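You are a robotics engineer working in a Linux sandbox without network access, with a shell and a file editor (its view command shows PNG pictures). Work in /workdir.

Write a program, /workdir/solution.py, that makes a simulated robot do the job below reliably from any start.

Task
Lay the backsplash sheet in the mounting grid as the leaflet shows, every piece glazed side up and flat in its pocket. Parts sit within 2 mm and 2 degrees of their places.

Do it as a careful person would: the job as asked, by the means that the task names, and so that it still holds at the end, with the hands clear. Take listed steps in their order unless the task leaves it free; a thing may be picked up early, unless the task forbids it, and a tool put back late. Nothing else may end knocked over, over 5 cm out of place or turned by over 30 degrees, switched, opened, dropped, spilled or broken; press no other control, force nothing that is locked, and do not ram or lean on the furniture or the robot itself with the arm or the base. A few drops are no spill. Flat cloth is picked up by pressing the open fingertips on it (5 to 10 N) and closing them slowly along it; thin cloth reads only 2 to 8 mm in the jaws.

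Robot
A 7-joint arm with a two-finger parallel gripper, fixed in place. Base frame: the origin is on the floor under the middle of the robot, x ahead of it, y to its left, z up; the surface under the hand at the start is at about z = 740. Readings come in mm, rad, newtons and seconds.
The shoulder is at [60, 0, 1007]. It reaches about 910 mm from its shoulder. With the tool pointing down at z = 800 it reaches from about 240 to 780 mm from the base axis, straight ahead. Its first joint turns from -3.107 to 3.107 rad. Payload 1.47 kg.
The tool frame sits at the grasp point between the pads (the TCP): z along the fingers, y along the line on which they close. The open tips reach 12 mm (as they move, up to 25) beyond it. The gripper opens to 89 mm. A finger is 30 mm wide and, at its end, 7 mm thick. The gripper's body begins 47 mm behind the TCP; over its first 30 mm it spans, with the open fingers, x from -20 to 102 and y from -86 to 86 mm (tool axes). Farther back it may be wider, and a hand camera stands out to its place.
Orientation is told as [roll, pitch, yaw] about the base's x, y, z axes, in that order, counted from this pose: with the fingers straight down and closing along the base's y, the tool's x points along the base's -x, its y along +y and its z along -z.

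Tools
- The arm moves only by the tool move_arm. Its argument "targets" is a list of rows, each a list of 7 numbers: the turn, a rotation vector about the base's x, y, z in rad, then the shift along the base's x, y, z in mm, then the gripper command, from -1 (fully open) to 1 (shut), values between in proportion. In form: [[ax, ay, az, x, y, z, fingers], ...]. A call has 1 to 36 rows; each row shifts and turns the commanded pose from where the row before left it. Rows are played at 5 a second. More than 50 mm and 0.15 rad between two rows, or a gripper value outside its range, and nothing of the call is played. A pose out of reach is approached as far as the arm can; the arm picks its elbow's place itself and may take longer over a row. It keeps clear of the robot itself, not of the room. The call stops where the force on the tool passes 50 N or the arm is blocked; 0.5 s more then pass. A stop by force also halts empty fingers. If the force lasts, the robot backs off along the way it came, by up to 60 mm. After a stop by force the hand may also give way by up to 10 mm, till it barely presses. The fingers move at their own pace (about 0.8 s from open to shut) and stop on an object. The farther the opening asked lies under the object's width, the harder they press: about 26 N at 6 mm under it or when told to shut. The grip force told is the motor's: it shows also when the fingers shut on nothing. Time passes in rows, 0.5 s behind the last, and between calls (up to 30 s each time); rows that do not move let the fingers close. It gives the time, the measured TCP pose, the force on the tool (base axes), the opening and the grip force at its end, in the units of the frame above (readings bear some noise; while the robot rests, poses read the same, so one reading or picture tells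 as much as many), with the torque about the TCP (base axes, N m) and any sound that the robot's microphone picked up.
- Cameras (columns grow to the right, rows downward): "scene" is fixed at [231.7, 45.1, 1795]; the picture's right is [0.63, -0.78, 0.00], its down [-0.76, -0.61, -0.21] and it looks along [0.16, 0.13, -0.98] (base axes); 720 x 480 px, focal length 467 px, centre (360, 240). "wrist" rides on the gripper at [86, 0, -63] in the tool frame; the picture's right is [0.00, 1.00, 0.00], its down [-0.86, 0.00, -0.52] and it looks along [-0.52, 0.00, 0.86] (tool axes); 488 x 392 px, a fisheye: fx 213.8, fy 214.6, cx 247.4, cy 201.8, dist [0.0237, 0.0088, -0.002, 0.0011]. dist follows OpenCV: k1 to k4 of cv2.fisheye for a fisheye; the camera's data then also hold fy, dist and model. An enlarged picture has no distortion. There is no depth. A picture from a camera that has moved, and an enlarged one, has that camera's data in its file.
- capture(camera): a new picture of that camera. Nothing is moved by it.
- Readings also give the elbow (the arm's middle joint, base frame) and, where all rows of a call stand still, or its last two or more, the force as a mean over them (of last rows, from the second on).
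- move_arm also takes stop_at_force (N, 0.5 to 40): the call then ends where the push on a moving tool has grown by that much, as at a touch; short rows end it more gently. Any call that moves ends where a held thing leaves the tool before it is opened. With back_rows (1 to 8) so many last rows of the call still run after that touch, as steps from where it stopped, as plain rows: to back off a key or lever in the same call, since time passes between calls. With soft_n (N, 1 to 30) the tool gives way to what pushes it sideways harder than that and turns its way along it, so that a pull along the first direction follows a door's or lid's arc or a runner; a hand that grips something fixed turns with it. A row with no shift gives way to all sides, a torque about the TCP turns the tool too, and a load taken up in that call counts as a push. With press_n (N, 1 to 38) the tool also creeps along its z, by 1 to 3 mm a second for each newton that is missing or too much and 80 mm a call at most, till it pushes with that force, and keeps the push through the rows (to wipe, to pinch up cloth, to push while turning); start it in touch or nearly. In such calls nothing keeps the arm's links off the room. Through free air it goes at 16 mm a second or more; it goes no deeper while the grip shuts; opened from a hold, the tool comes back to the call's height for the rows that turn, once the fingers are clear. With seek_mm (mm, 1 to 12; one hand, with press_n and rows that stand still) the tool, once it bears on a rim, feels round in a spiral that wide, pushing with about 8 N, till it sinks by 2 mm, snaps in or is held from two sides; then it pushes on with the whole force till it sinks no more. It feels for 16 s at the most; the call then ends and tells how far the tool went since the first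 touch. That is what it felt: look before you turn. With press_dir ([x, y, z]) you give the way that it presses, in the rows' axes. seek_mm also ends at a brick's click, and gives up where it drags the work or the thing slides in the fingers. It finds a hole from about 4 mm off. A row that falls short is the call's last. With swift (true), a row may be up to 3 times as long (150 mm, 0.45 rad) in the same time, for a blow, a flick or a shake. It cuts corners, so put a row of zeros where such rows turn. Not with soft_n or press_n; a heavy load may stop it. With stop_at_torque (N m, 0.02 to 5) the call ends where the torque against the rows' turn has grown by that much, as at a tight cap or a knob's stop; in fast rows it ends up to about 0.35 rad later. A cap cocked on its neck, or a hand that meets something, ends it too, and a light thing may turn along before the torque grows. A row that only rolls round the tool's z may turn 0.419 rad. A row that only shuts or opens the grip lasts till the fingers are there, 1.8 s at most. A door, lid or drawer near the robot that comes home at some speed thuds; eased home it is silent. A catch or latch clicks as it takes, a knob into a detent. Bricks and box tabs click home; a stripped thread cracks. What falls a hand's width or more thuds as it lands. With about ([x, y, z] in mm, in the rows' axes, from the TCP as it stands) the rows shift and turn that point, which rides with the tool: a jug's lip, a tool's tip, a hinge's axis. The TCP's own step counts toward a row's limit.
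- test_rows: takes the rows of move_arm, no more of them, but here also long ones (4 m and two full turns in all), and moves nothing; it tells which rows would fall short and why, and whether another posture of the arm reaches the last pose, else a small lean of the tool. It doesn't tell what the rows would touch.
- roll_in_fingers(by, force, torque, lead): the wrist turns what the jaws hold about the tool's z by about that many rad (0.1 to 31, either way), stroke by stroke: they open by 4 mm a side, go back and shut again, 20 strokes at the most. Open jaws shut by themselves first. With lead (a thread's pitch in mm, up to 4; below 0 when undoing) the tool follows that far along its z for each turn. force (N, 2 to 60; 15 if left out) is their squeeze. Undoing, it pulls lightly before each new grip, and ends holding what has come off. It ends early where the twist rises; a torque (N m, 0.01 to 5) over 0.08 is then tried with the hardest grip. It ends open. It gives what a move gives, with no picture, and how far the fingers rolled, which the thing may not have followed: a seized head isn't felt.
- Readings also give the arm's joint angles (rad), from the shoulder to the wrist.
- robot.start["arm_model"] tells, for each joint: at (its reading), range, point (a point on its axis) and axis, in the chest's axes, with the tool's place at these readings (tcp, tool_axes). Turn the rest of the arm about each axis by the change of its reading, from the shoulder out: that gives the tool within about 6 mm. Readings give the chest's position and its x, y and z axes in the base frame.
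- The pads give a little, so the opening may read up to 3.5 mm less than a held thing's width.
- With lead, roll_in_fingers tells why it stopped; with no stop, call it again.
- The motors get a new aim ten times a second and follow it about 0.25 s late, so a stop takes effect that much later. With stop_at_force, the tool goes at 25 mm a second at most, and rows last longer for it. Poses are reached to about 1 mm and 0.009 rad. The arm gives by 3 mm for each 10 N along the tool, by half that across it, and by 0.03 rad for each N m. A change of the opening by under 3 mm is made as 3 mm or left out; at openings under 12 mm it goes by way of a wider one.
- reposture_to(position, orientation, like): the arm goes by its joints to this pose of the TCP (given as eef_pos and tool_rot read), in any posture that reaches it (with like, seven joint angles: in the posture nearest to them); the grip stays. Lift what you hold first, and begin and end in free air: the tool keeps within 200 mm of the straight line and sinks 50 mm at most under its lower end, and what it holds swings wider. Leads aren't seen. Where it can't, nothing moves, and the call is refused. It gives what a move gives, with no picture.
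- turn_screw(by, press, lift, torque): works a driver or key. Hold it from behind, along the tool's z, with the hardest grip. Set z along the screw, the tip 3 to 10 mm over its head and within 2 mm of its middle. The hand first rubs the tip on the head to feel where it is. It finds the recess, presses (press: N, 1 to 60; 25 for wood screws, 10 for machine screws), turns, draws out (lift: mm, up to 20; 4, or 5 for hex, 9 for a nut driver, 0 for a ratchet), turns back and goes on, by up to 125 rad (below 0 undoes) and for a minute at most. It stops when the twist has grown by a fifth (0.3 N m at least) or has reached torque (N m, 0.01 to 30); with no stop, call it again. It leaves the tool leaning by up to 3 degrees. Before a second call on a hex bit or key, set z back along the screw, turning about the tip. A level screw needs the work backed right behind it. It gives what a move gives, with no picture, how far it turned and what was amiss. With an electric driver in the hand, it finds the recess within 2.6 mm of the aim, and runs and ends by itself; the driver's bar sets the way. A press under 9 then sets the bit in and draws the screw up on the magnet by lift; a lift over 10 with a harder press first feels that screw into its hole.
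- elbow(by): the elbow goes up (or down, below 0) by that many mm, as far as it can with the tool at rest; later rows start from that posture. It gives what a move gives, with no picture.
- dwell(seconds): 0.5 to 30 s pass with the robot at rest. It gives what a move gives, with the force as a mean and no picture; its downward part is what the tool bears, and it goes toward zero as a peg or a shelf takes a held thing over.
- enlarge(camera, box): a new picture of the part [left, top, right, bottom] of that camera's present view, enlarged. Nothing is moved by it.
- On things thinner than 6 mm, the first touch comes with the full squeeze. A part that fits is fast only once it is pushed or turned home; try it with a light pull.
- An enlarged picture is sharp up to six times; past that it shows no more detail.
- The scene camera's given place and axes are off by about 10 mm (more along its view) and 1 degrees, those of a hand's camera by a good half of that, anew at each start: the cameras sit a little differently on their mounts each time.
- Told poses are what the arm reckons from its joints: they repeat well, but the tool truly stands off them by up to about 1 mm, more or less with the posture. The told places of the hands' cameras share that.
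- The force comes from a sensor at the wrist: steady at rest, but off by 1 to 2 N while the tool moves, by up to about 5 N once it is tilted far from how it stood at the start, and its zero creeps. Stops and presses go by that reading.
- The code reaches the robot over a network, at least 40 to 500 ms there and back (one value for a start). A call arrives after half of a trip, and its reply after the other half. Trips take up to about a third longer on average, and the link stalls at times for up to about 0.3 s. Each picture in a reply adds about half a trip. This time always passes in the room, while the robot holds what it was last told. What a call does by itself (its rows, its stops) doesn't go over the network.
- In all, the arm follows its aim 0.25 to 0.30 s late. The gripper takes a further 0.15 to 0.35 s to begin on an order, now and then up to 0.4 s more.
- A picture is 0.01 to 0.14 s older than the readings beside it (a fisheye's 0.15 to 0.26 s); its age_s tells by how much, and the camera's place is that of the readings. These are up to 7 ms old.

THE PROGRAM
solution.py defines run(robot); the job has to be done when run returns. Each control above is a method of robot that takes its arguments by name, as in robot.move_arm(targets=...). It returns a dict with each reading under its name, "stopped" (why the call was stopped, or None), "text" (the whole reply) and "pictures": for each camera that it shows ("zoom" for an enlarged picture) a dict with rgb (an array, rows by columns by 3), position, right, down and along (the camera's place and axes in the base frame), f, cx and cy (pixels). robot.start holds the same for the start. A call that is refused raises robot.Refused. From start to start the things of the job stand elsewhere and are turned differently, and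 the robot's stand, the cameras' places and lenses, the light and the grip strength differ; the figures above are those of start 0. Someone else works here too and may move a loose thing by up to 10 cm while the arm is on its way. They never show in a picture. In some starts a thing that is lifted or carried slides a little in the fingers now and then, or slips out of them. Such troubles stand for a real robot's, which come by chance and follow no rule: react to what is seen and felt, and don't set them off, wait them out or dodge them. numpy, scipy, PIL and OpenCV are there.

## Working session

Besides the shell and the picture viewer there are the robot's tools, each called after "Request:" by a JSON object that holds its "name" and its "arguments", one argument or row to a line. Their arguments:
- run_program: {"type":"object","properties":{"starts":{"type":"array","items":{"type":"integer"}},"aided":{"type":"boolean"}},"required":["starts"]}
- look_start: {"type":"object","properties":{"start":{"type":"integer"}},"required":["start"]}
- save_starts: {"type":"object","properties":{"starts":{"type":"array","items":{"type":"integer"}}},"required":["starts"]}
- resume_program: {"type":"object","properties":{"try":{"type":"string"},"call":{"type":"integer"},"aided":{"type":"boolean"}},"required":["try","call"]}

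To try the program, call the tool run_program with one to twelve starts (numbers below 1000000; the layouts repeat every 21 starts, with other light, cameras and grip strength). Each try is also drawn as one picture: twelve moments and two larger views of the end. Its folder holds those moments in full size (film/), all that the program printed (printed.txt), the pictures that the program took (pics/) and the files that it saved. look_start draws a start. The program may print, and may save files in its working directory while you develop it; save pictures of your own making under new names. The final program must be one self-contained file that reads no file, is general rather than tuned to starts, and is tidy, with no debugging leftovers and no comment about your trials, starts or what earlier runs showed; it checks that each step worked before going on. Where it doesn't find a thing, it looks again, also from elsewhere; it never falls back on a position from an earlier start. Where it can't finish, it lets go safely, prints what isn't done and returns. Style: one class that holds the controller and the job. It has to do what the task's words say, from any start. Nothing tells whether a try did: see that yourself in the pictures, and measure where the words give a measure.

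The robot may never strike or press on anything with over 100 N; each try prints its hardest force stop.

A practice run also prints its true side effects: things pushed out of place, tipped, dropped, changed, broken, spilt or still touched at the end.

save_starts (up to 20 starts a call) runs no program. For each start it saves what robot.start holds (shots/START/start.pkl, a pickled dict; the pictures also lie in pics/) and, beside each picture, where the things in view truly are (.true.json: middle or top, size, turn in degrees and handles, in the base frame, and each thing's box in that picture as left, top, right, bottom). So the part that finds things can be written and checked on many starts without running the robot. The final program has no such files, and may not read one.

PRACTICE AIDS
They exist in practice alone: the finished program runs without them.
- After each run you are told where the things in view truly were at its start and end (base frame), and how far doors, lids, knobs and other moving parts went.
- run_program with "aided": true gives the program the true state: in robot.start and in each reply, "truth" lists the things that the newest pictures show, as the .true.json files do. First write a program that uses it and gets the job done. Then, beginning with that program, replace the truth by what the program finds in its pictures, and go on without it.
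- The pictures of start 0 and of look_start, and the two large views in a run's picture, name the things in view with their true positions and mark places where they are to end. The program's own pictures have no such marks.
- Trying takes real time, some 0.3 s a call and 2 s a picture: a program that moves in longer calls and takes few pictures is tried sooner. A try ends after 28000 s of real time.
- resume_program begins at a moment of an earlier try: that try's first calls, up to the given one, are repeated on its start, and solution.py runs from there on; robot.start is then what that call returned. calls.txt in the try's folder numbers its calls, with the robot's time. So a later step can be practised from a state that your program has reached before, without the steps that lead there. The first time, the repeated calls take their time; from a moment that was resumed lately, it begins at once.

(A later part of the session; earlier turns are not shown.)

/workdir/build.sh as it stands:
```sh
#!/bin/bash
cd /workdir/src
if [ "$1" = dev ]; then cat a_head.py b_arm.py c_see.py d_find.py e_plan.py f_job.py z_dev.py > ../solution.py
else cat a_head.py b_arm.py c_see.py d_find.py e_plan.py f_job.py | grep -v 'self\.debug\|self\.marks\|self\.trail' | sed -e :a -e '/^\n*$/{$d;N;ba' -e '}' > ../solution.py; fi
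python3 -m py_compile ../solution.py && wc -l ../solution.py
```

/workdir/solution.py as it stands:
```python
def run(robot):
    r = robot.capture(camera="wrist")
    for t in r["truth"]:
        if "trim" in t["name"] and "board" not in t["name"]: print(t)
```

```bash
cd /workdir && cat src/a_head.py src/b_arm.py
```

```text
"""Lay a backsplash sheet in its mounting grid, guided by the wrist camera and by touch.

Lengths are in mm, angles in rad, and poses are 4 x 4 matrices in the base frame. A piece's frame
lies at its middle, x along its length and z out of its glazed face. The grid's frame lies at the
middle of the pocket floor, with y pointing away from the counter edge.
"""
from contextlib import suppress
from itertools import islice
from types import SimpleNamespace

import cv2
import numpy as np
from scipy.optimize import linprog
from scipy.spatial.transform import Rotation

# The sheet: the pieces' sizes, and the pockets (kind, x, y, turn) step by step as in the leaflet.
SIZES = {"trim": (204, 12, 12), "liner": (204, 16, 16), "teal": (100, 48, 10),
         "cream": (100, 48, 10), "red": (48, 48, 10), "amber": (48, 48, 10),
         "fallen": (204, 16, 16)}     # the liner lying on its side, with its back toward +y
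BARS = ("trim", "liner", "fallen")
BLACK = ("liner", "fallen")
BACK_THICKNESS = 3                    # of the pale, unglazed part
MIRRORED_RIMS = {"amber": (0.55, 0.28), "liner": (0.4, 0.28), "fallen": (0.4, 0.28)}  # width, error
ACROSS = np.pi / 2
STEPS = [[("trim", 0, 118, 0)],
         [("liner", 0, 100, 0)],
         [("teal", 52, 12, 0), ("teal", 0, -40, 0), ("teal", -52, -92, 0)],
         [("cream", -78, -14, ACROSS), ("cream", -26, 38, ACROSS), ("cream", 78, -66, ACROSS)],
         [("red", -78, 64, 0), ("red", 26, 64, 0), ("amber", 78, 64, 0), ("amber", 26, -92, 0)]]
GRID_SIZE = (232, 276, 12)
BOARD_SIZE = (244, 250, 12)
RIB_HEIGHT = 5
OUTER_RIBS = (104, 126, 104, 118)     # from the grid's middle, along +x, +y, -x and -y
FLOOR_SPOT = (30, 12)                 # an open spot of pocket floor near the grid's middle
LEAFLET_SIZE = (420, 193, 265)
LEAFLET_SLOPE = 0.35                  # how far its face recedes for each mm of height

# The robot.
SHOULDER = np.array([60.0, 0.0, 1007.0])
UPPER_ARM, FOREARM, WRIST_BACK, WRIST_ASIDE = 297.7, 351.2, 247.0, 76.0
FULL_OPENING = 89.2
FINGER_END = 7.0                      # how thick a finger is at its end
JAW_PLAY = 10.0                       # how much wider than a piece the jaws open
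PITCHES = [0] + [sign * 0.07 * step for step in range(1, 7) for sign in (1, -1)]
CLEARANCE = 10.0                      # under a piece that is carried
SEATED = 1.4                          # how far a piece may stand proud of its place
HOLDS = [                             # how a held piece may have moved: handicap, reaches, leeway
    (0.0, (3, 2, 1.2), (1.5, 0.5, 0.2, 0.002, 0.003, 0.006)),       # not at all
    (0.05, (6, 3, 2, 1.2), (0.4, 0.5, 4, 0.002, 0.003, 0.006)),     # slid down
    (0.17, (10, 5, 2, 1.2), (2, 0.5, 4, 0.002, 0.1, 0.006))]        # slid and tipped
TABLE_HEIGHT = 740.0                  # until it has been felt
TOOL_DOWN = np.diag([-1.0, 1.0, -1.0])
X, Y, Z = np.eye(3)
SIDES = (X, Y, -X, -Y)


def unit(v):
    return v / max(np.linalg.norm(v), 1e-9)


def wrap(angle):
    return (angle + np.pi) % (2 * np.pi) - np.pi


def ramp(value, low, high):
    """0 at low, 1 at high and linear between them."""
    return np.clip((value - low) / (high - low), 0, 1)


def turn(vector):
    return Rotation.from_rotvec(vector).as_matrix()


def pose(place=(0, 0, 0), axes=np.eye(3)):
    result = np.eye(4)
    result[:3, :3], result[:3, 3] = axes, place
    return result


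def level(x, y, z, yaw=0.0):
    return pose((x, y, z), turn(Z * yaw))


def inverse(frame):
    return np.linalg.inv(frame)


def put(frame, points):
    """Points given in a frame, as seen from outside it."""
    return np.asarray(points, float) @ frame[:3, :3].T + frame[:3, 3]


def offset(start, end):
    """The shift and the rotation vector from one pose to another, in the first one's axes."""
    change = inverse(start) @ end
    return np.r_[change[:3, 3], Rotation.from_matrix(change[:3, :3]).as_rotvec()]


def nudged(frame, change):
    return frame @ pose(change[:3], turn(change[3:]))


def moved(frame, shift):
    return pose(shift) @ frame


def bearing(point):
    """The direction from the shoulder to a point, seen from above."""
    return np.arctan2(point[1] - SHOULDER[1], point[0] - SHOULDER[0])


def heading(angle):
    return np.array([np.cos(angle), np.sin(angle), 0.0])


def yaw_of(frame):
    return np.arctan2(frame[1, 0], frame[0, 0])


def tilt_of(frame):
    return np.arccos(min(abs(frame[2, 2]), 1.0))


def lattice(xs, ys, zs):
    return np.stack(np.meshgrid(xs, ys, zs, indexing="ij"), -1).reshape(-1, 3).astype(float)


def corners(size):
    return lattice(*[(-side / 2, side / 2) for side in size])


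class SheetLayer:
    """Finds the grid and the pieces, and lays the pieces one by one."""

    def __init__(self, robot):
        self.robot = robot
        self.troubles = (RuntimeError, ValueError, robot.Refused)
        self.reading = robot.start
        self.aim = self.hand                        # the commanded pose
        self.jaws = self.reading["opening"]         # the commanded opening
        self.mount = np.eye(4)                      # the camera's true pose in its told one
        self.cast = np.array([0.1, 0.13])           # the tones of a grey thing
        self.table = TABLE_HEIGHT
        self.first_view = self.view_of(robot.start["pictures"]["wrist"])
        self.camera = inverse(self.hand) @ self.first_view.told
        self.grid = None
        self.leaflet, self.boards, self.loose = [], [], []
        self.held = None
        self.centres = [0.0]                        # where between the jaws held pieces were seen
        self.slides = []                            # from where and which way pieces were slid
        self.visits = []                            # where pieces lay when they were tackled
        self.false_leads = []                       # pieces that weren't there at a closer look
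        self.trail = []
        self.pockets = [SimpleNamespace(kind=kind, place=level(x, y, SIZES[kind][2] / 2, angle),
                                        filled=False, blocked=False)
                        for step in STEPS for kind, x, y, angle in step]

    # ------------------------------------------------------------------ the hand's shape

    @property
    def hand(self):
        """The measured pose of the tool."""
        axes = Rotation.from_euler("xyz", self.reading["tool_rot"]).as_matrix()
        return pose(self.reading["eef_pos"], axes @ TOOL_DOWN)

    @staticmethod
    def tip(opening):
        """How far the fingertips stand beyond the TCP."""
        return np.sqrt(55 ** 2 - (opening / 2 - 9) ** 2) - 30

    def finger_boxes(self, hand, opening):
        """The pads and the links behind them, as boxes."""
        tip, boxes = self.tip(opening), []
        for side in (-1, 1):
            boxes.append((hand @ pose((0, side * (opening / 2 + 6.5), tip - 20)), (32, 14, 42)))
            boxes.append((hand @ pose((0, side * (opening / 2 + 24), tip - 66)), (42, 46, 64)))
        return boxes

    def finger_points(self, opening):
        """Points on the fingers' ends, in the tool frame."""
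        xs, tip, inner = np.linspace(-15, 15, 5), self.tip(opening), opening / 2
        return np.vstack([lattice(xs, (inner + out, -inner - out), [tip - back])
                          for out, back in ((0, 0), (3.5, 0), (FINGER_END, 0), (10, 10), (14, 25))])

    def shut_tips(self, hand):
        """The corners of the shut fingers' end face."""
        return put(hand, lattice((-15, 15), (-FINGER_END, FINGER_END), [self.tip(0)]))

    def hand_points(self, opening):
        """Points on the fingers, their links, the camera and the wrist, in the tool frame."""
        links = opening / 2 + 42
        return np.vstack([self.finger_points(opening),
                          lattice((-20, 20), (-links, links), (-40, -80)),
                          lattice((70, 106), (-22, 22), (-44, -88)),
                          lattice((-45, 0, 45), (-45, 0, 45), (-80, -150, -240))])

    @staticmethod
    def posed(place, facing, lean=np.zeros(3)):
        """A tool pose, from the direction that the camera stands out in and a lean from upright."""
        return pose(place, turn(lean) @ turn(Z * (facing + np.pi)) @ TOOL_DOWN)

    @staticmethod
    def unposed(hand):
        """Place, facing and lean of a tool pose; the facing stays within the wrist's travel."""
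        axis = np.cross(-Z, hand[:3, 2])
        lean = unit(axis) * np.arctan2(np.linalg.norm(axis), -hand[2, 2])
        ahead = bearing(hand[:3, 3])
        return np.r_[hand[:3, 3], ahead + wrap(yaw_of(turn(-lean) @ hand[:3, :3]) - ahead), lean]

    def wrist_centre(self, hand):
        """Where the forearm ends for a tool pose, from the shoulder."""
        out, along = heading(bearing(hand[:3, 3])), hand[:3, 2]
        aside = unit(out - along * (out @ along))
        return hand[:3, 3] - WRIST_BACK * along - WRIST_ASIDE * aside - SHOULDER

    def twist(self, hand):
        """How far the last joint is turned from its middle."""
        return bearing(hand[:3, 3]) - self.unposed(hand)[3]

    def within_reach(self, hand, spare=4.0):
        return (np.linalg.norm(self.wrist_centre(hand)) < UPPER_ARM + FOREARM - spare
                and np.hypot(*hand[:2, 3]) > 260 and abs(self.twist(hand)) < 2.5)

    def clears_leaflet(self, hand, opening, load=np.zeros((0, 3)), margin=4.0):
        """Whether the hand, and points that it carries, stay off the leaflet."""
        points = put(hand, np.vstack([self.hand_points(opening), load]))
        return all((np.abs(put(inverse(frame), points)) - size / 2).max(1).min() > margin
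                   for frame, size in self.leaflet)

    # ------------------------------------------------------------------ moving

    def between(self, start, end, stride=45.0):
        """Poses a row apart that lead from one pose to another."""
        first = self.unposed(start)
        change = self.unposed(end) - first
        angle = abs(change[3]) + np.linalg.norm(change[4:])
        count = int(np.ceil(max(np.linalg.norm(change[:3]) / stride, angle / 0.13, 1e-3)))
        states = first + np.outer(np.arange(1, count + 1) / count, change)
        return [self.posed(state[:3], state[3], state[4:]) for state in states]

    def follow(self, *stations, stride=45.0, rest=1, **options):
        """Move through poses, pausing at each; returns whether the last one was reached."""
        path = [self.aim]
        for number, station in enumerate(stations, 1):
            path += self.between(path[-1], station, stride)
            path += [station] * (rest if number == len(stations) else 1)
        grip = float(np.clip(1 - 2 * self.jaws / FULL_OPENING, -1, 1))
        for first in range(0, len(path) - 1, 36):
            part = path[first:first + 37]
            rows = [[*Rotation.from_matrix(b[:3, :3] @ a[:3, :3].T).as_rotvec().tolist(),
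                     *(b[:3, 3] - a[:3, 3]).tolist(), grip] for a, b in zip(part, part[1:])]
            self.reading = self.robot.move_arm(targets=rows, **options)
            if self.reading["stopped"] or "out of reach" in self.reading["text"]:
                self.aim = self.hand
                if self.held and "left the tool" in self.reading["text"]:
                    raise RuntimeError(f"the {self.held.kind} piece has slipped out")
                return False
            self.aim = self.hand if "press_n" in options else part[-1]
        return True

    def go(self, *stations, **options):
        """Move where nothing should be met."""
        if not self.follow(*stations, **options):
            raise RuntimeError(self.reading["stopped"] or "a pose was out of reach")

    def set_jaws(self, opening):
        self.jaws = opening
        self.go(self.aim)

    def reposture(self, hand):
        """Go to a pose by the joints, into the posture with the elbow up and straight behind it."""
        wrist, ahead = self.wrist_centre(hand), bearing(hand[:3, 3])
        span = min(np.linalg.norm(wrist), UPPER_ARM + FOREARM - 1)
        elbow = np.arccos((UPPER_ARM ** 2 + FOREARM ** 2 - span ** 2) / (2 * UPPER_ARM * FOREARM))
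        rise = np.arccos((UPPER_ARM ** 2 + span ** 2 - FOREARM ** 2) / (2 * UPPER_ARM * span))
        second = np.arctan2(np.hypot(*wrist[:2]), wrist[2]) - rise - 0.177
        fourth = np.pi + 0.4 - elbow
        sixth = np.pi - second - fourth - np.arcsin(heading(ahead) @ hand[:3, 2])
        angles = Rotation.from_matrix(hand[:3, :3] @ TOOL_DOWN).as_euler("xyz")
        try:
            self.reading = self.robot.reposture_to(
                position=hand[:3, 3].tolist(), orientation=angles.tolist(),
                like=np.array([ahead, second, 0, fourth, 0, sixth, self.twist(hand)]).tolist())
            self.aim = self.hand if self.reading["stopped"] else hand
        except self.robot.Refused:
            self.follow(hand)

    def holding(self):
        return self.held is not None and self.reading["opening"] > SIZES[self.held.kind][1] - 4

    def load(self):
        """Points on the held piece, in the tool frame."""
        if self.held is None:
            return np.zeros((0, 3))
        return put(self.held.in_hand, self.footprint(self.held.kind, 25))

    def lifted(self, hand, height):
        """The pose raised until the fingers and their load are at a height; drawn in if need be."""
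        lowest = put(hand, np.vstack([self.finger_points(self.jaws), self.load()]))[:, 2].min()
        hand = moved(hand, Z * max(height - lowest, 0))
        inward = -heading(bearing(hand[:3, 3]))
        for _ in range(20):
            if np.linalg.norm(self.wrist_centre(hand)) > UPPER_ARM + FOREARM - 2:
                hand = moved(hand, inward * 4)
        return hand

    def travel(self, goal, **options):
        """Go over everything that lies on the table and round the leaflet to a pose."""
        load, stride = self.load(), 30.0 if self.held else 45.0
        if self.held:
            swept = [put(hand, load) for hand in [self.aim] + self.between(self.aim, goal, 15.0)]
            height = self.ground(np.vstack(swept), self.boxes(), 30).max() + CLEARANCE
        else:
            height = self.table + 55
        start, end = self.lifted(self.aim, height), self.lifted(goal, height)
        middle = (self.unposed(start) + self.unposed(end)) / 2
        middle = self.posed(middle[:3], middle[3], middle[4:])
        inward = -heading(bearing(middle[:3, 3]))
        routes = [[start, end]]
        routes += [[start, moved(middle, inward * way), end] for way in (40, -40, 80, -80)]
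        routes += [[start, moved(start, inward * way), moved(end, inward * way), end]
                   for way in (40, 80, 130)]
        for route in routes:
            route = [self.lifted(hand, height) for hand in route]
            path = [hand for a, b in zip(route, route[1:]) for hand in self.between(a, b, stride)]
            if all(np.hypot(*hand[:2, 3]) > 250 and self.clears_leaflet(hand, self.jaws, load, 2.0)
                   for hand in path):
                break
        else:
            raise RuntimeError("no way round the leaflet")
        stations = route + [goal]
        distinct = [b for a, b in zip([self.aim] + stations, stations)
                    if np.abs(a - b).max() > 1e-3]
        self.go(*(distinct or [goal]), stride=stride, **options)

    def settle(self, goal, tolerances):
        """Come down on a pose, again with a corrected aim until the joints stick close to it.

        Returns False if something is in the way.
        """
        aim = goal
        for _ in range(5):
            met = not self.follow(aim @ pose(-Z * 6), aim, stride=6.0, stop_at_force=5)
            miss = offset(self.hand, goal)
            self.trail.append(miss)
            if met and miss[2] > 1:
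                return False
            if np.all(np.abs(miss) < tolerances):
                break
            aim = nudged(aim, miss * 0.8)
        return True

    def touch(self, distance, force=2.0):
        """Move straight down until something is felt; returns whether it was."""
        return not self.follow(moved(self.aim, -Z * distance), stride=1.0, rest=0,
                               stop_at_force=force)

    def capture(self):
        """A wide picture of what lies round the hand and its load."""
        view = self.view_of(self.robot.capture(camera="wrist")["pictures"]["wrist"])
        if self.held:
            view.blockers.append((self.hand @ self.held.in_hand, np.add(SIZES[self.held.kind], 4)))
        return view

    def close_up(self, points):
        """An enlarged picture that takes in some points."""
        wide = SimpleNamespace(told=self.hand @ self.camera, lens=self.first_view.lens)
        pixels, size = self.project(wide, points), self.first_view.rgb.shape[1::-1]
        low = np.clip(pixels.min(0), 0, np.subtract(size, 40))
        high = np.clip(pixels.max(0), low + 40, size)
        reply = self.robot.enlarge(camera="wrist", box=[int(v) for v in (*low, *high)])
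        return self.view_of(reply["pictures"]["zoom"])

    def viewpoint(self, points, height, facing=None, aside=0.0):
        """A tool pose from which the camera looks down on some points from a height."""
        middle = points.mean(0)
        ahead = bearing(middle)
        facings = [ahead + angle for angle in (0, 0.8, -0.8, 1.6, -1.6)]
        for back in (0, 30, 60, 100, 150):
            for angle in ([] if facing is None else [facing]) + facings:
                for lean in (0.0, 0.1, 0.2, 0.3):
                    hand = self.posed(np.zeros(3), angle, lean * heading(ahead - np.pi / 2))
                    behind = max(0, ((points - middle) @ heading(angle)).max() - 0.25 * height)
                    eye = (middle + Z * height + behind * heading(angle) - back * heading(ahead)
                           + aside * heading(angle + np.pi / 2))
                    hand = moved(hand, eye - put(hand, self.camera[:3, 3]))
                    if self.within_reach(hand) and self.clears_leaflet(hand, self.jaws,
                                                                       self.load(), 8.0):
                        return hand
        raise RuntimeError("no place to look from")
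```

```bash
cd /workdir && ./build.sh && grep -n "debug\|trail\|marks\|truth\|open(\|pickle\|imwrite\|print(" solution.py; sed -n '385,860p' solution.py
```

```text
1645 ../solution.py
294:        return put(self.held.in_hand, self.footprint(self.held.kind, 25))
521:    def solve(self, marks, frame, prior, leeway, mount_leeway=None):
529:            for view, rows in marks:
556:            marks, expected = [], []
561:                    marks.append((view, rows))
563:            frame, agreeing = self.solve(marks, frame, prior, leeway, mount_leeway)
876:    def footprint(kind, spacing):
884:        local = self.footprint(kind, 4)
929:        opening, load = SIZES[kind][1] + JAW_PLAY, put(in_hand, self.footprint(kind, 25))
974:        points = put(frame, np.vstack([self.footprint(kind, 10) + Y * y for y in room]))
993:        local, load = self.footprint(piece.kind, 4), self.press_spot(piece, way)[:2]
1145:                print(f"Looking again: {trouble}")
1206:        under = self.ground(put(frame, self.footprint(piece.kind, 10)), self.boxes(piece), -2.0)
1220:        underside = put(frame, self.footprint(piece.kind, 10))
1512:            pocket.kind, place, put(piece.frame, self.footprint(piece.kind, 8)), 0).any()]
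1605:                print(f"Looking again: {trouble}")
1638:            print(f"Stopped: {trouble}")
1641:        print(f"Not laid: {', '.join(missing)}" if missing else "The sheet is laid.")
                    if self.within_reach(hand) and self.clears_leaflet(hand, self.jaws,
                                                                       self.load(), 8.0):
                        return hand
        raise RuntimeError("no place to look from")

    # ------------------------------------------------------------------ pictures

    def view_of(self, picture):
        """A picture with the camera's told pose and with what hides things in it."""
        u, _, v = np.linalg.svd(np.transpose([picture[k] for k in ("right", "down", "along")]))
        return SimpleNamespace(rgb=np.float32(picture["rgb"]), lens=picture,
                               told=pose(picture["position"], u @ v), hand=self.hand,
                               blockers=self.finger_boxes(self.hand, self.reading["opening"]))

    def project(self, view, points):
        """Pixels of points in the base frame."""
        q = put(inverse(view.told @ self.mount), points)
        lens = view.lens
        if "dist" in lens:
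            radius = np.hypot(q[..., 0], q[..., 1]) + 1e-9
            angle = np.arctan2(radius, q[..., 2])
            scale = angle * np.polyval([*lens["dist"][::-1], 1], angle ** 2) / radius
        else:
            scale = 1 / np.maximum(q[..., 2], 1e-3)
        return np.stack([lens["f"] * q[..., 0] * scale + lens["cx"] - 0.5,
                         lens.get("fy", lens["f"]) * q[..., 1] * scale + lens["cy"] - 0.5], -1)

    def eye(self, view):
        return (view.told @ self.mount)[:3, 3]

    def sample(self, view, points):
        """Colours at an array of points."""
        pixels = np.float32(self.project(view, points))
        rows = pixels.reshape(len(pixels), -1, 2)
        colours = cv2.remap(view.rgb, rows, None, cv2.INTER_LINEAR)
        return colours.reshape(*pixels.shape[:-1], 3)

    def visible(self, view, points, blockers=()):
        """Which points lie in the picture with no finger or other box in front of them."""
        pixels = self.project(view, points)
        seen = np.all((pixels > 3) & (pixels < np.array(view.rgb.shape[1::-1]) - 4), -1)
        if "dist" in view.lens:
            seen &= np.linalg.norm(pixels - (view.lens["cx"], view.lens["cy"]), axis=-1) < 228
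        rays = points - self.eye(view)
        seen &= rays @ view.hand[:3, 2] > 0.33 * np.linalg.norm(rays, axis=-1)
        for frame, size in (*view.blockers, *blockers):
            start = put(inverse(frame), self.eye(view))
            way = rays @ frame[:3, :3] + 1e-9
            middle, half = -start / way, np.abs(np.divide(size, 2) / way)
            enter, leave = (middle - half).max(-1), (middle + half).min(-1)
            seen &= (enter > leave) | (enter > 1) | (leave < 0)
        return seen

    def tones(self, rgb):
        """Redness, yellowness and lightness, freed of the colour cast and of the exposure curve."""
        red, green, blue = np.moveaxis(np.log((rgb + 8) / (300 - rgb)), -1, 0)
        return red - green - self.cast[0], green - blue - self.cast[1], (red + green + blue) / 3

    def likeness(self, kind, rgb, grey):
        """How much colours look like a material, 0 to 1; grey is the table's lightness."""
        red, yellow, light = self.tones(rgb)
        light = light - grey
        if kind == "teal":
            return ramp(red, -0.14, -0.32)
        if kind == "red":
            return ramp(red - yellow, 0.3, 0.6)
        if kind == "amber":
            return ramp(yellow, 0.95, 1.3) * ramp(yellow - red, 0.4, 0.7)
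        if kind == "trim":
            return ramp(yellow, 0.8, 1.1) * ramp(yellow - red, 0.3, 0.55)
        if kind in BLACK:
            return ramp(light, -0.3, -1.1) * ramp(np.abs(red), 0.55, 0.3)
        if kind == "cream":
            tinted = np.maximum(ramp(yellow, 0.12, 0.24), ramp(light, 1.6, 2.2))
            return (tinted * ramp(light, 0.4, 1.0) * ramp(yellow + red - 0.1 * light, 0.85, 0.6)
                    * ramp(red, -0.3, -0.18))
        return (ramp(yellow, 0.33, 0.52) * ramp(yellow, 1.05, 0.85) * ramp(red, 0.8, 0.6)
                * ramp(red, 0.05, 0.18) * ramp(light, -1.0, -0.5))

    # ------------------------------------------------------------------ fitting edges

    def trace(self, view, frame, edge, reach, likeness, blockers):
        """Find a straight edge within reach of where a pose puts it.

        Returns how many of its points should show and, for each that does, a row of the point (own
        frame), its plane of sight's outward normal (camera frame), the radius and the uncertainty.
        """
        nothing = np.zeros((0, 8))
        if edge.side < 0 and reach >= 10:
            return 0, nothing
        eye, axes = self.eye(view), frame[:3, :3]
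        normals = [unit(np.cross(put(frame, p) - eye, axes @ edge.along)) for p in edge.section]
        normal = normals[0] * np.sign(normals[0] @ axes @ edge.outward or 1.0)
        standing = [edge.side * normal @ (axes @ p) for p in edge.section]
        middle, side_face = edge.section[np.argmax(standing)], max(standing) - standing[0]
        spots = np.linspace(-0.5, 0.5, int(np.clip(edge.length / 4, 6, 36)))
        local = middle + np.outer(spots * edge.length, edge.along)
        points = put(frame, local) + edge.radius * normal
        seen = self.visible(view, points + normal, blockers) & self.visible(view, points, blockers)
        if seen.sum() < 4:
            return 0, nothing
        spots, local, points = spots[seen], local[seen], points[seen]
        pixel = 1 / np.linalg.norm(self.project(view, points + normal)
                                   - self.project(view, points), axis=1)

        step = max(np.median(pixel) / 2, reach / 16)
        steps, window = int(np.ceil(reach / step)), max(3, int(0.3 * min(reach, 8) / step))
        shifts = np.arange(-steps - window - 3, steps + window + 4) * step
        spread = np.linspace(-0.4, 0.4, 5) * min(edge.length / 6, 4)
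        strip = self.sample(view, points[:, None, None] + shifts[:, None, None] * normal
                            + spread[:, None] * (axes @ edge.along)).mean(2)
        like = likeness(strip)
        fall = np.r_[np.ones(window), 0, -np.ones(window)][None] / window
        change = np.linalg.norm(np.gradient(np.log(strip + 20), axis=1), axis=2)
        evidence = cv2.filter2D(np.float32(like), -1, fall) + 0.5 * change / (change + 0.1)

        ends = np.arange(-steps, steps + 1)
        share = ramp(spots, spots[0], spots[-1])
        lines = np.rint(ends[:, None, None] * (1 - share) + ends[:, None] * share)
        lines = lines.astype(int).reshape(-1, len(spots)) + len(shifts) // 2
        rows = np.arange(len(spots))
        support = evidence[rows, lines].mean(1)
        if support.max() < 0.25:
            return len(spots), nothing

        near = strip[rows[:, None], lines[support.argmax()][:, None] + np.arange(-4, 5)]
        contrast = near[:, -2:].mean(1) - near[:, :2].mean(1)
        slope = np.maximum(np.einsum("ijk,ik->ij", np.diff(near, axis=1), contrast), 0) ** 2 + 1e-9
        found = shifts[lines[support.argmax()]] + step * (slope @ np.arange(-3.5, 4)) / slope.sum(1)
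        sharp = np.linalg.norm(contrast, axis=1) > 10
        planes = np.cross(points + found[:, None] * normal - eye, axes @ edge.along)
        planes *= (np.sign(planes @ normal) / np.linalg.norm(planes, axis=1))[:, None]
        error = edge.error + edge.mirror * side_face + 0.2 * np.maximum(pixel, step)
        return len(spots), np.c_[local, planes @ (view.told @ self.mount)[:3, :3],
                                 np.full(len(local), edge.radius), error][sharp]

    def solve(self, marks, frame, prior, leeway, mount_leeway=None):
        """The pose (and the camera's mount, given leeway) that best fits traced edges.

        Also returns, for each edge, how many of its points agree with that pose.
        """
        leeway = np.r_[leeway, mount_leeway or [1e-6] * 6]
        for softness in (12, 8, 5, 3, 2, 2):
            slopes, misses, agreeing = [], [], []
            for view, rows in marks:
                seen_from = inverse(view.told @ self.mount) @ frame
                local, plane, radius, error = rows[:, :3], rows[:, 3:6], rows[:, 6], rows[:, 7]
                q, own = put(seen_from, local), plane @ seen_from[:3, :3]
                miss = (np.sum(plane * q, 1) + radius) / error
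                weight = np.sqrt(3 / max(len(rows), 6)) / (1 + (miss / softness) ** 2)
                slope = np.c_[own, np.cross(local, own), -plane, -np.cross(q, plane)]
                slopes.append(slope * (weight / error)[:, None] * leeway)
                misses.append(miss * weight)
                agreeing.append(np.sum(np.abs(miss) < 3.5))
            drift = np.r_[offset(prior, frame), offset(np.eye(4), self.mount)] / leeway
            if mount_leeway is None:
                drift[6:] = 0
            change = np.linalg.lstsq(np.vstack([*slopes, np.eye(12)]),
                                     -np.concatenate([*misses, drift]), rcond=None)[0] * leeway
            frame = nudged(frame, change[:6])
            if mount_leeway:
                self.mount = nudged(self.mount, change[6:])
        return frame, np.array(agreeing)

    def fit(self, views, frame, edges, reaches, likeness, leeway, blockers=(), mount_leeway=None):
        """Fit a pose to edges in pictures, coarse to fine.

        Also returns how many points bear it out and how many should, by picture and edge.
        """
        prior = frame
        for reach in reaches:
            marks, expected = [], []
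            for view in views:
                measure = likeness(view, frame)
                for edge in edges:
                    count, rows = self.trace(view, frame, edge, reach, measure, blockers)
                    marks.append((view, rows))
                    expected.append(count)
            frame, agreeing = self.solve(marks, frame, prior, leeway, mount_leeway)
        return frame, agreeing.reshape(len(views), -1), np.reshape(expected, (len(views), -1))

    @staticmethod
    def edge(outward, length, section, radius=0.0, side=1, error=0.08, mirror=0.0):
        """An edge facing outward.

        Of the points in its cross-section (distance out, height), the one that stands out most in
        the picture (least, with side -1) is the one that shows. A side face that mirrors its
        surroundings adds a share of its apparent width to the error.
        """
        return SimpleNamespace(outward=outward, along=np.cross(Z, outward), length=length,
                               section=[outward * out + Z * up for out, up in section],
                               radius=radius, side=side, error=error, mirror=mirror)

    def fit_grid(self, views, frame, reaches, leeway=(20, 20, 1e-3, 1e-5, 1e-5, 0.1), **more):
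        """Fit the grid by the inner and outer edges of its wooden rim.

        Also returns the least share of agreeing points: along x, along y, in the last picture.
        """
        edges = []
        for i, out in enumerate(SIDES):
            half, length, rib = GRID_SIZE[i % 2] / 2, GRID_SIZE[1 - i % 2], OUTER_RIBS[i]
            edges.append(self.edge(out, length - 12, [(half, 0)]))
            section = [(-rib - 1.5, 0), (-rib - 1.5, RIB_HEIGHT - 1), (-rib - 0.5, RIB_HEIGHT)]
            edges.append(self.edge(-out, length - 48, section, side=-1, error=0.7))
        frame, agreeing, expected = self.fit(views, frame, edges, reaches, self.wood_measure,
                                             leeway, **more)
        lengthwise = np.array([edge.along[0] != 0 for edge in edges])
        return frame, min(agreeing[part].sum() / max(expected[part].sum(), 1)
                          for part in (np.s_[:, lengthwise], np.s_[:, ~lengthwise], -1))

    def fit_piece(self, views, kind, frame, reaches, leeway, blockers=()):
        """Fit a piece by the outline of its glaze, a box with rounded edges.

        Also returns the mean share of agreeing points on an edge, in all pictures or in the last.
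        """
        size = SIZES[kind]
        radius, back = (0.4, 0) if kind == "trim" else (1.3, BACK_THICKNESS)
        inset, error = MIRRORED_RIMS.get(kind, (0, 0.15))
        error += 0.12 * (len(views) > 1)            # the camera's poses don't quite match
        top, bottom = size[2] / 2 - radius, back + radius - size[2] / 2
        sections = [[(size[i % 2] / 2 - radius, up) for up in (top, bottom)] for i in range(4)]
        if kind == "fallen":
            sections[1] = [(size[1] / 2 - back - radius, top)]
        edges = [self.edge(out, size[1 - i % 2] - 5, sections[i], radius - inset, error=error,
                           mirror=0.3) for i, out in enumerate(SIDES)]
        frame, agreeing, expected = self.fit(
            views, frame, edges, reaches, lambda view, at: self.glaze_measure(view, kind, at),
            leeway, blockers)
        shares, shown = agreeing / np.maximum(expected, 1), expected > 0
        return frame, min(shares[part].sum() / max(shown[part].sum(), 1) for part in (..., -1))

    def shows_back(self, views, frame):
        """Whether the pale, reddish back of a fallen liner shows along its upper edge."""
        length, width, height = SIZES["fallen"]
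        view = min(views, key=lambda view: self.eye(view) @ frame[:3, 1])
        ys = width / 2 + np.array([-0.65, -0.35, 0.5, 0.9]) * BACK_THICKNESS
        points = put(frame, lattice(np.linspace(-0.45, 0.45, 30) * length, ys, [height / 2]))
        red, yellow, light = self.tones(self.sample(view, points).reshape(30, 2, 2, 3).mean(2))
        stripe, beyond = (light / 2 + red - yellow).T
        return (np.median(red[:, 0]) > 0.18 and np.median(red[:, 0] - yellow[:, 0]) > -0.12
                and np.median(stripe - beyond) > 0.15)

    def glaze_measure(self, view, kind, frame):
        """How much colours look like a piece's glaze, in the light that falls on it."""
        face = self.tones(self.sample(view, self.face_points(kind, frame)))
        red, yellow, light = np.median(face, 1)
        grey = light + (1.3 if kind in BLACK else -1.7)
        warmth = max(red + yellow, 0.3) if kind == "cream" else np.inf      # wood is warmer
        return lambda rgb: (self.likeness(kind, rgb, grey)
                            * ramp(np.add(*self.tones(rgb)[:2]) - warmth, 0.36, 0.18))

    @staticmethod
    def face_points(kind, frame):
        length, width, height = SIZES[kind]
        return put(frame, lattice(np.linspace(-0.4, 0.4, 9) * length,
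                                  np.linspace(-0.25, 0.25, 3) * width, [height / 2]))

    # ------------------------------------------------------------------ finding things

    def chart(self, views, frame, xs, ys, blockers=()):
        """A map of a level plane, each cell taken from the nearest picture that shows it."""
        points = put(frame, lattice(xs, ys, [0])).reshape(len(xs), len(ys), 3)
        rgb, grey = np.zeros(points.shape, np.float32), np.zeros(points.shape[:2], np.float32)
        nearest = np.full(points.shape[:2], np.inf)
        for view in views:
            colours, seen = self.sample(view, points), self.visible(view, points, blockers)
            red, yellow, light = self.tones(colours)
            table = seen & (np.abs(red) < 0.12) & (np.abs(yellow) < 0.12)
            distance = np.linalg.norm(points - self.eye(view), axis=-1)
            use = seen & (distance < nearest)
            rgb[use], nearest[use] = colours[use], distance[use]
            grey[use] = np.percentile(light[table], 40) if table.any() else -1.0
        return SimpleNamespace(rgb=rgb, grey=grey, seen=np.isfinite(nearest), points=points,
                               frame=frame, cell=xs[1] - xs[0])

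    def field(self, chart, kind):
        return np.float32(self.likeness(kind, chart.rgb, chart.grey) * chart.seen)

    @staticmethod
    def band(field, angle, cell, bands):
        """A map scored against a turned template.

        Bands are rectangles (length, width, shift along y, weight); each counts with the mean
        of the field over what the ones before it leave free.
        """
        half = int(max(np.hypot(b[0] / 2, b[1] / 2 + abs(b[2])) for b in bands) / cell) + 2
        xs, ys = np.mgrid[-half:half + 1, -half:half + 1] * cell
        u, v = xs * np.cos(angle) + ys * np.sin(angle), ys * np.cos(angle) - xs * np.sin(angle)
        kernel, taken = 0, 0
        for length, width, shift, weight in bands:
            inside = np.minimum(length / 2 - np.abs(u), width / 2 - np.abs(v - shift))
            share = np.clip(ramp(inside, -cell / 2, cell / 2) - taken, 0, 1)
            kernel, taken = kernel + weight * share / share.sum(), taken + share
        return cv2.filter2D(field, -1, np.float32(kernel), borderType=cv2.BORDER_CONSTANT)

    def match(self, chart, field, bands, turns, count=1):
        """The best (score, pose) pairs for a template in a map."""
        scores = [self.band(field, angle, chart.cell, bands) for angle in turns]
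        best, which = np.max(scores, 0), np.argmax(scores, 0)
        found = []
        for _ in range(count):
            cell = np.unravel_index(best.argmax(), best.shape)
            frame = level(*chart.points[cell], yaw_of(chart.frame) + turns[which[cell]])
            found.append((float(best[cell]), frame))
            best[np.linalg.norm(chart.points - chart.points[cell], axis=-1) < bands[0][1]] = -1
        return found

    def spot_grid(self, view):
        """The grid's rough pose from its narrow wooden rim, or None if it doesn't show."""
        span = np.arange(-600, 600, 4.0)
        chart = self.chart([view], level(*self.eye(view)[:2], self.table + 12), span, span)
        strips = cv2.morphologyEx(self.field(chart, "wood"), cv2.MORPH_TOPHAT, np.ones((7, 7)))
        bands = [(196, 232, 4, -0.5), (212, 248, 4, 0), (*GRID_SIZE[:2], 0, 1), (246, 290, 0, 0),
                 (266, 310, 0, -0.5)]
        score, frame = self.match(chart, cv2.dilate(strips, np.ones((3, 3))), bands,
                                  np.radians(np.arange(0, 360, 3)))[0]
        if (frame[:3, 3] - SHOULDER) @ frame[:3, 1] < 0:
            frame = frame @ level(0, 0, 0, np.pi)
        return frame if score > 0.45 else None

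    def bench_chart(self, views, height, cell, blockers=()):
        """A map of the work area about the grid, at a height over the table."""
        frame = self.grid @ pose(Z * (height - GRID_SIZE[2]))
        return self.chart(views, frame, np.arange(-580, 580, cell), np.arange(-280, 400, cell),
                          blockers)

    def find_leaflet(self, views):
        """The standing leaflet as a list of one leaning box, from its pale lower edge."""
        chart = self.bench_chart(views, 0, 4.0)
        red, yellow, light = self.tones(chart.rgb)
        pale = ramp(light - chart.grey, 0.3, 0.7) * ramp(red + yellow, 0.7, 0.5)
        bands = [(LEAFLET_SIZE[0], 12, 6, 1), (LEAFLET_SIZE[0] + 30, 28, -2, -1)]
        score, foot = self.match(chart, np.float32(pale * chart.seen), bands,
                                 np.radians(np.arange(-45, 46, 1.5)))[0]
        size = np.add(LEAFLET_SIZE, (20, 0, 30))
        frame = foot @ pose(axes=turn(-X * np.arctan(LEAFLET_SLOPE))) @ pose(size * (0, 0.5, 0.47))
        return [(frame, size)] if score > 0.68 else []

    def find_boards(self, views):
        """The boards that the pieces are laid out on, as boxes."""
        chart = self.bench_chart(views, BOARD_SIZE[2], 4.0, self.leaflet + self.grid_boxes())
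        length, width, height = BOARD_SIZE
        bands = [(length - 24, width - 24, 0, 0.3), (length, width, 0, 0.7),
                 (length + 20, width + 20, 0, -1)]
        edges = [self.edge(out, BOARD_SIZE[1 - i % 2] - 10, [(BOARD_SIZE[i % 2] / 2, height / 2)])
                 for i, out in enumerate(SIDES)]
        boards = []
        for score, frame in self.match(chart, self.field(chart, "wood"), bands,
                                       np.radians(np.arange(-45, 45, 2)), 2):
            if score > 0.35:
                frame = self.fit([self.nearest_view(views, frame)], frame @ pose(-Z * height / 2),
                                 edges, (7, 3), self.wood_measure, (5, 5, *[1e-5] * 3, 0.04))[0]
                boards.append((frame, BOARD_SIZE))
        return boards

    @staticmethod
    def covers(kind, frame, points, margin):
        """Which points lie within a piece's outline, or within a margin of it."""
        local = np.abs(put(inverse(frame), points)[..., :2])
        return np.all(local < np.divide(SIZES[kind][:2], 2) + margin, -1)

    def pocket_at(self, kind, frame, margin):
        """The pocket of any kind whose outline a piece has, give or take a margin; or None."""
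        for pocket in self.pockets:
            if SIZES[pocket.kind] == SIZES[kind] and self.covers(
                    kind, self.grid @ pocket.place, self.outline(kind, frame, 0), margin).all():
                return pocket
        return None

    @staticmethod
    def outline_scores(length, width, colour, ends, sides, clutter):
        """Scores of an unturned rectangle in 2 mm maps: coloured, smooth and edged all round."""
        def mean(layer, length, width):
            return cv2.blur(layer, (int(max(width, 0) / 4) * 2 + 1, int(length / 4) * 2 + 1))

        smooth = 1 - 2 * mean(clutter, length - 12, width - 12)
        scores = mean(colour, length - 6, width - 6) * smooth
        for sign in (1, -1):
            scores *= 0.4 + 0.6 * np.roll(mean(ends, 0, width - 6), sign * length // 4, 0)
            scores *= 0.4 + 0.6 * np.roll(mean(sides, length - 6, 0), sign * width // 4, 1)
        return cv2.GaussianBlur(scores, (3, 3), 0)

    def spot_pieces(self, view, kinds):
        """Places in a picture with a piece's colour and outline, as (score, kind, pose)."""
        span, found = np.arange(-340, 341, 2.0), []
        frame = level(*self.eye(view)[:2], self.table + BOARD_SIZE[2] + 10)
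        chart = self.chart([view], frame, span, span, self.leaflet)
        colours = {kind: self.field(chart, kind) for kind in kinds}
        for pocket in self.pockets:
            if pocket.filled and pocket.kind in kinds:
                laid = self.covers(pocket.kind, self.grid @ pocket.place, chart.points, 3)
                colours[pocket.kind][laid] *= 0.6
        layers = [cv2.GaussianBlur(np.log(chart.rgb + 30), (0, 0), 0.6),
                  cv2.erode(np.float32(chart.seen), np.ones((5, 5))), *colours.values()]
        for degrees in range(0, 180, 3):
            axes = frame @ level(0, 0, 0, np.radians(degrees))
            spin = cv2.getRotationMatrix2D((len(span) // 2,) * 2, -degrees, 1)
            shades, seen, *turned = (cv2.warpAffine(layer, spin, chart.seen.shape)
                                     for layer in layers)
            slopes = [np.sqrt(cv2.transform(slope ** 2, np.ones((1, 3)))) * seen
                      for slope in np.gradient(shades, axis=(0, 1))]
            edges = [cv2.dilate(ramp(a - b, 0.02, 0.12), np.ones((3, 3)))
                     for a, b in (slopes, slopes[::-1])]
            clutter = ramp(np.maximum(*slopes), 0.1, 0.3)
            for kind, colour in zip(colours, turned):
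                length, width, _ = SIZES[kind]
                widths = [width, width - BACK_THICKNESS] if kind == "liner" else [width]
                scores = np.max([self.outline_scores(length, side, colour, *edges, clutter)
                                 for side in widths], 0)
                peaks = (scores > 0.12) & (scores == cv2.dilate(scores, np.ones((9, 9))))
                found += [(scores[i, j] * (1 - np.hypot(span[i], span[j]) / 2000), kind,
                           axes @ level(span[i], span[j], -5)) for i, j in np.argwhere(peaks)]
        return found

    def find_pieces(self, views):
        """The pieces that are still to be laid, with rough poses, the most distinct first."""
        wanted, found = [pocket.kind for pocket in self.pockets if not pocket.filled], []
        for view in views:
            for score, kind, frame in self.spot_pieces(view, set(wanted)):
                pocket = self.pocket_at(kind, frame, 9)
                doubts = (pocket is not None) + sum(
                    lead.kind == kind and np.linalg.norm((lead.frame - frame)[:2, 3]) < 15
                    for lead in self.false_leads)
                if pocket is None or not (pocket.filled and pocket.kind == kind):
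                    found.append(SimpleNamespace(kind=kind, frame=frame, score=score / 2 ** doubts))
        pieces = []
        for piece in sorted(found, key=lambda piece: -piece.score):
            if not any(self.covers(p.kind, p.frame, piece.frame[:3, 3], 3) for p in pieces):
                if piece.kind in wanted:
                    wanted.remove(piece.kind)
                    pieces.append(piece)
        return pieces

    def nearest_view(self, views, frame):
        return min(views, key=lambda view: np.linalg.norm(self.eye(view) - frame[:3, 3]))

    def wood_measure(self, view, frame):
        rim = put(frame, lattice((-111, 111), np.linspace(-120, 120, 16), [0]))
        light = self.tones(self.sample(view, rim))[2][self.visible(view, rim)]
        grey = np.median(light) - 0.8 if len(light) else -1.0
        return lambda rgb: self.likeness("wood", rgb, grey)

    def grid_boxes(self):
        """The grid's base, and its ribs taken as one block."""
        right, far, left, near = np.add(OUTER_RIBS, 1.5)
        ribs = pose(((right - left) / 2, (far - near) / 2, RIB_HEIGHT / 2))
        return [(self.grid @ pose(-Z * GRID_SIZE[2] / 2), GRID_SIZE),
                (self.grid @ ribs, (right + left, far + near, RIB_HEIGHT))]

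    def measure_cast(self, view):
        """Take the colour cast from the grey table round the grid."""
        span = np.arange(-300, 300, 5.0)
        chart = self.chart([view], level(*self.eye(view)[:2], self.table), span, span)
        tones = np.stack(self.tones(chart.rgb[chart.seen])[:2], -1)
        cast = np.zeros(2)
        for limit in (0.2, 0.12, 0.08):
            grey = np.abs(tones - cast).max(1) < limit
            cast = np.median(tones[grey], 0) if grey.any() else cast
        self.cast = self.cast + cast

    # ------------------------------------------------------------------ what lies where

    def laid_boxes(self):
        return [(self.grid @ p.place, SIZES[p.kind]) for p in self.pockets if p.filled]

    def piece_boxes(self, but=None):
        return self.laid_boxes() + [(p.frame, SIZES[p.kind]) for p in self.loose if p is not but]

    def boxes(self, but=None):
        """Everything that lies on the table, as (pose, size)."""
        return self.boards + self.grid_boxes() + self.piece_boxes(but)

    def over_grid(self, frame, margin):
        return self.ground(frame[None, :3, 3], self.grid_boxes(), margin)[0] > self.table

    def ground(self, points, boxes, margin=0.0):
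```

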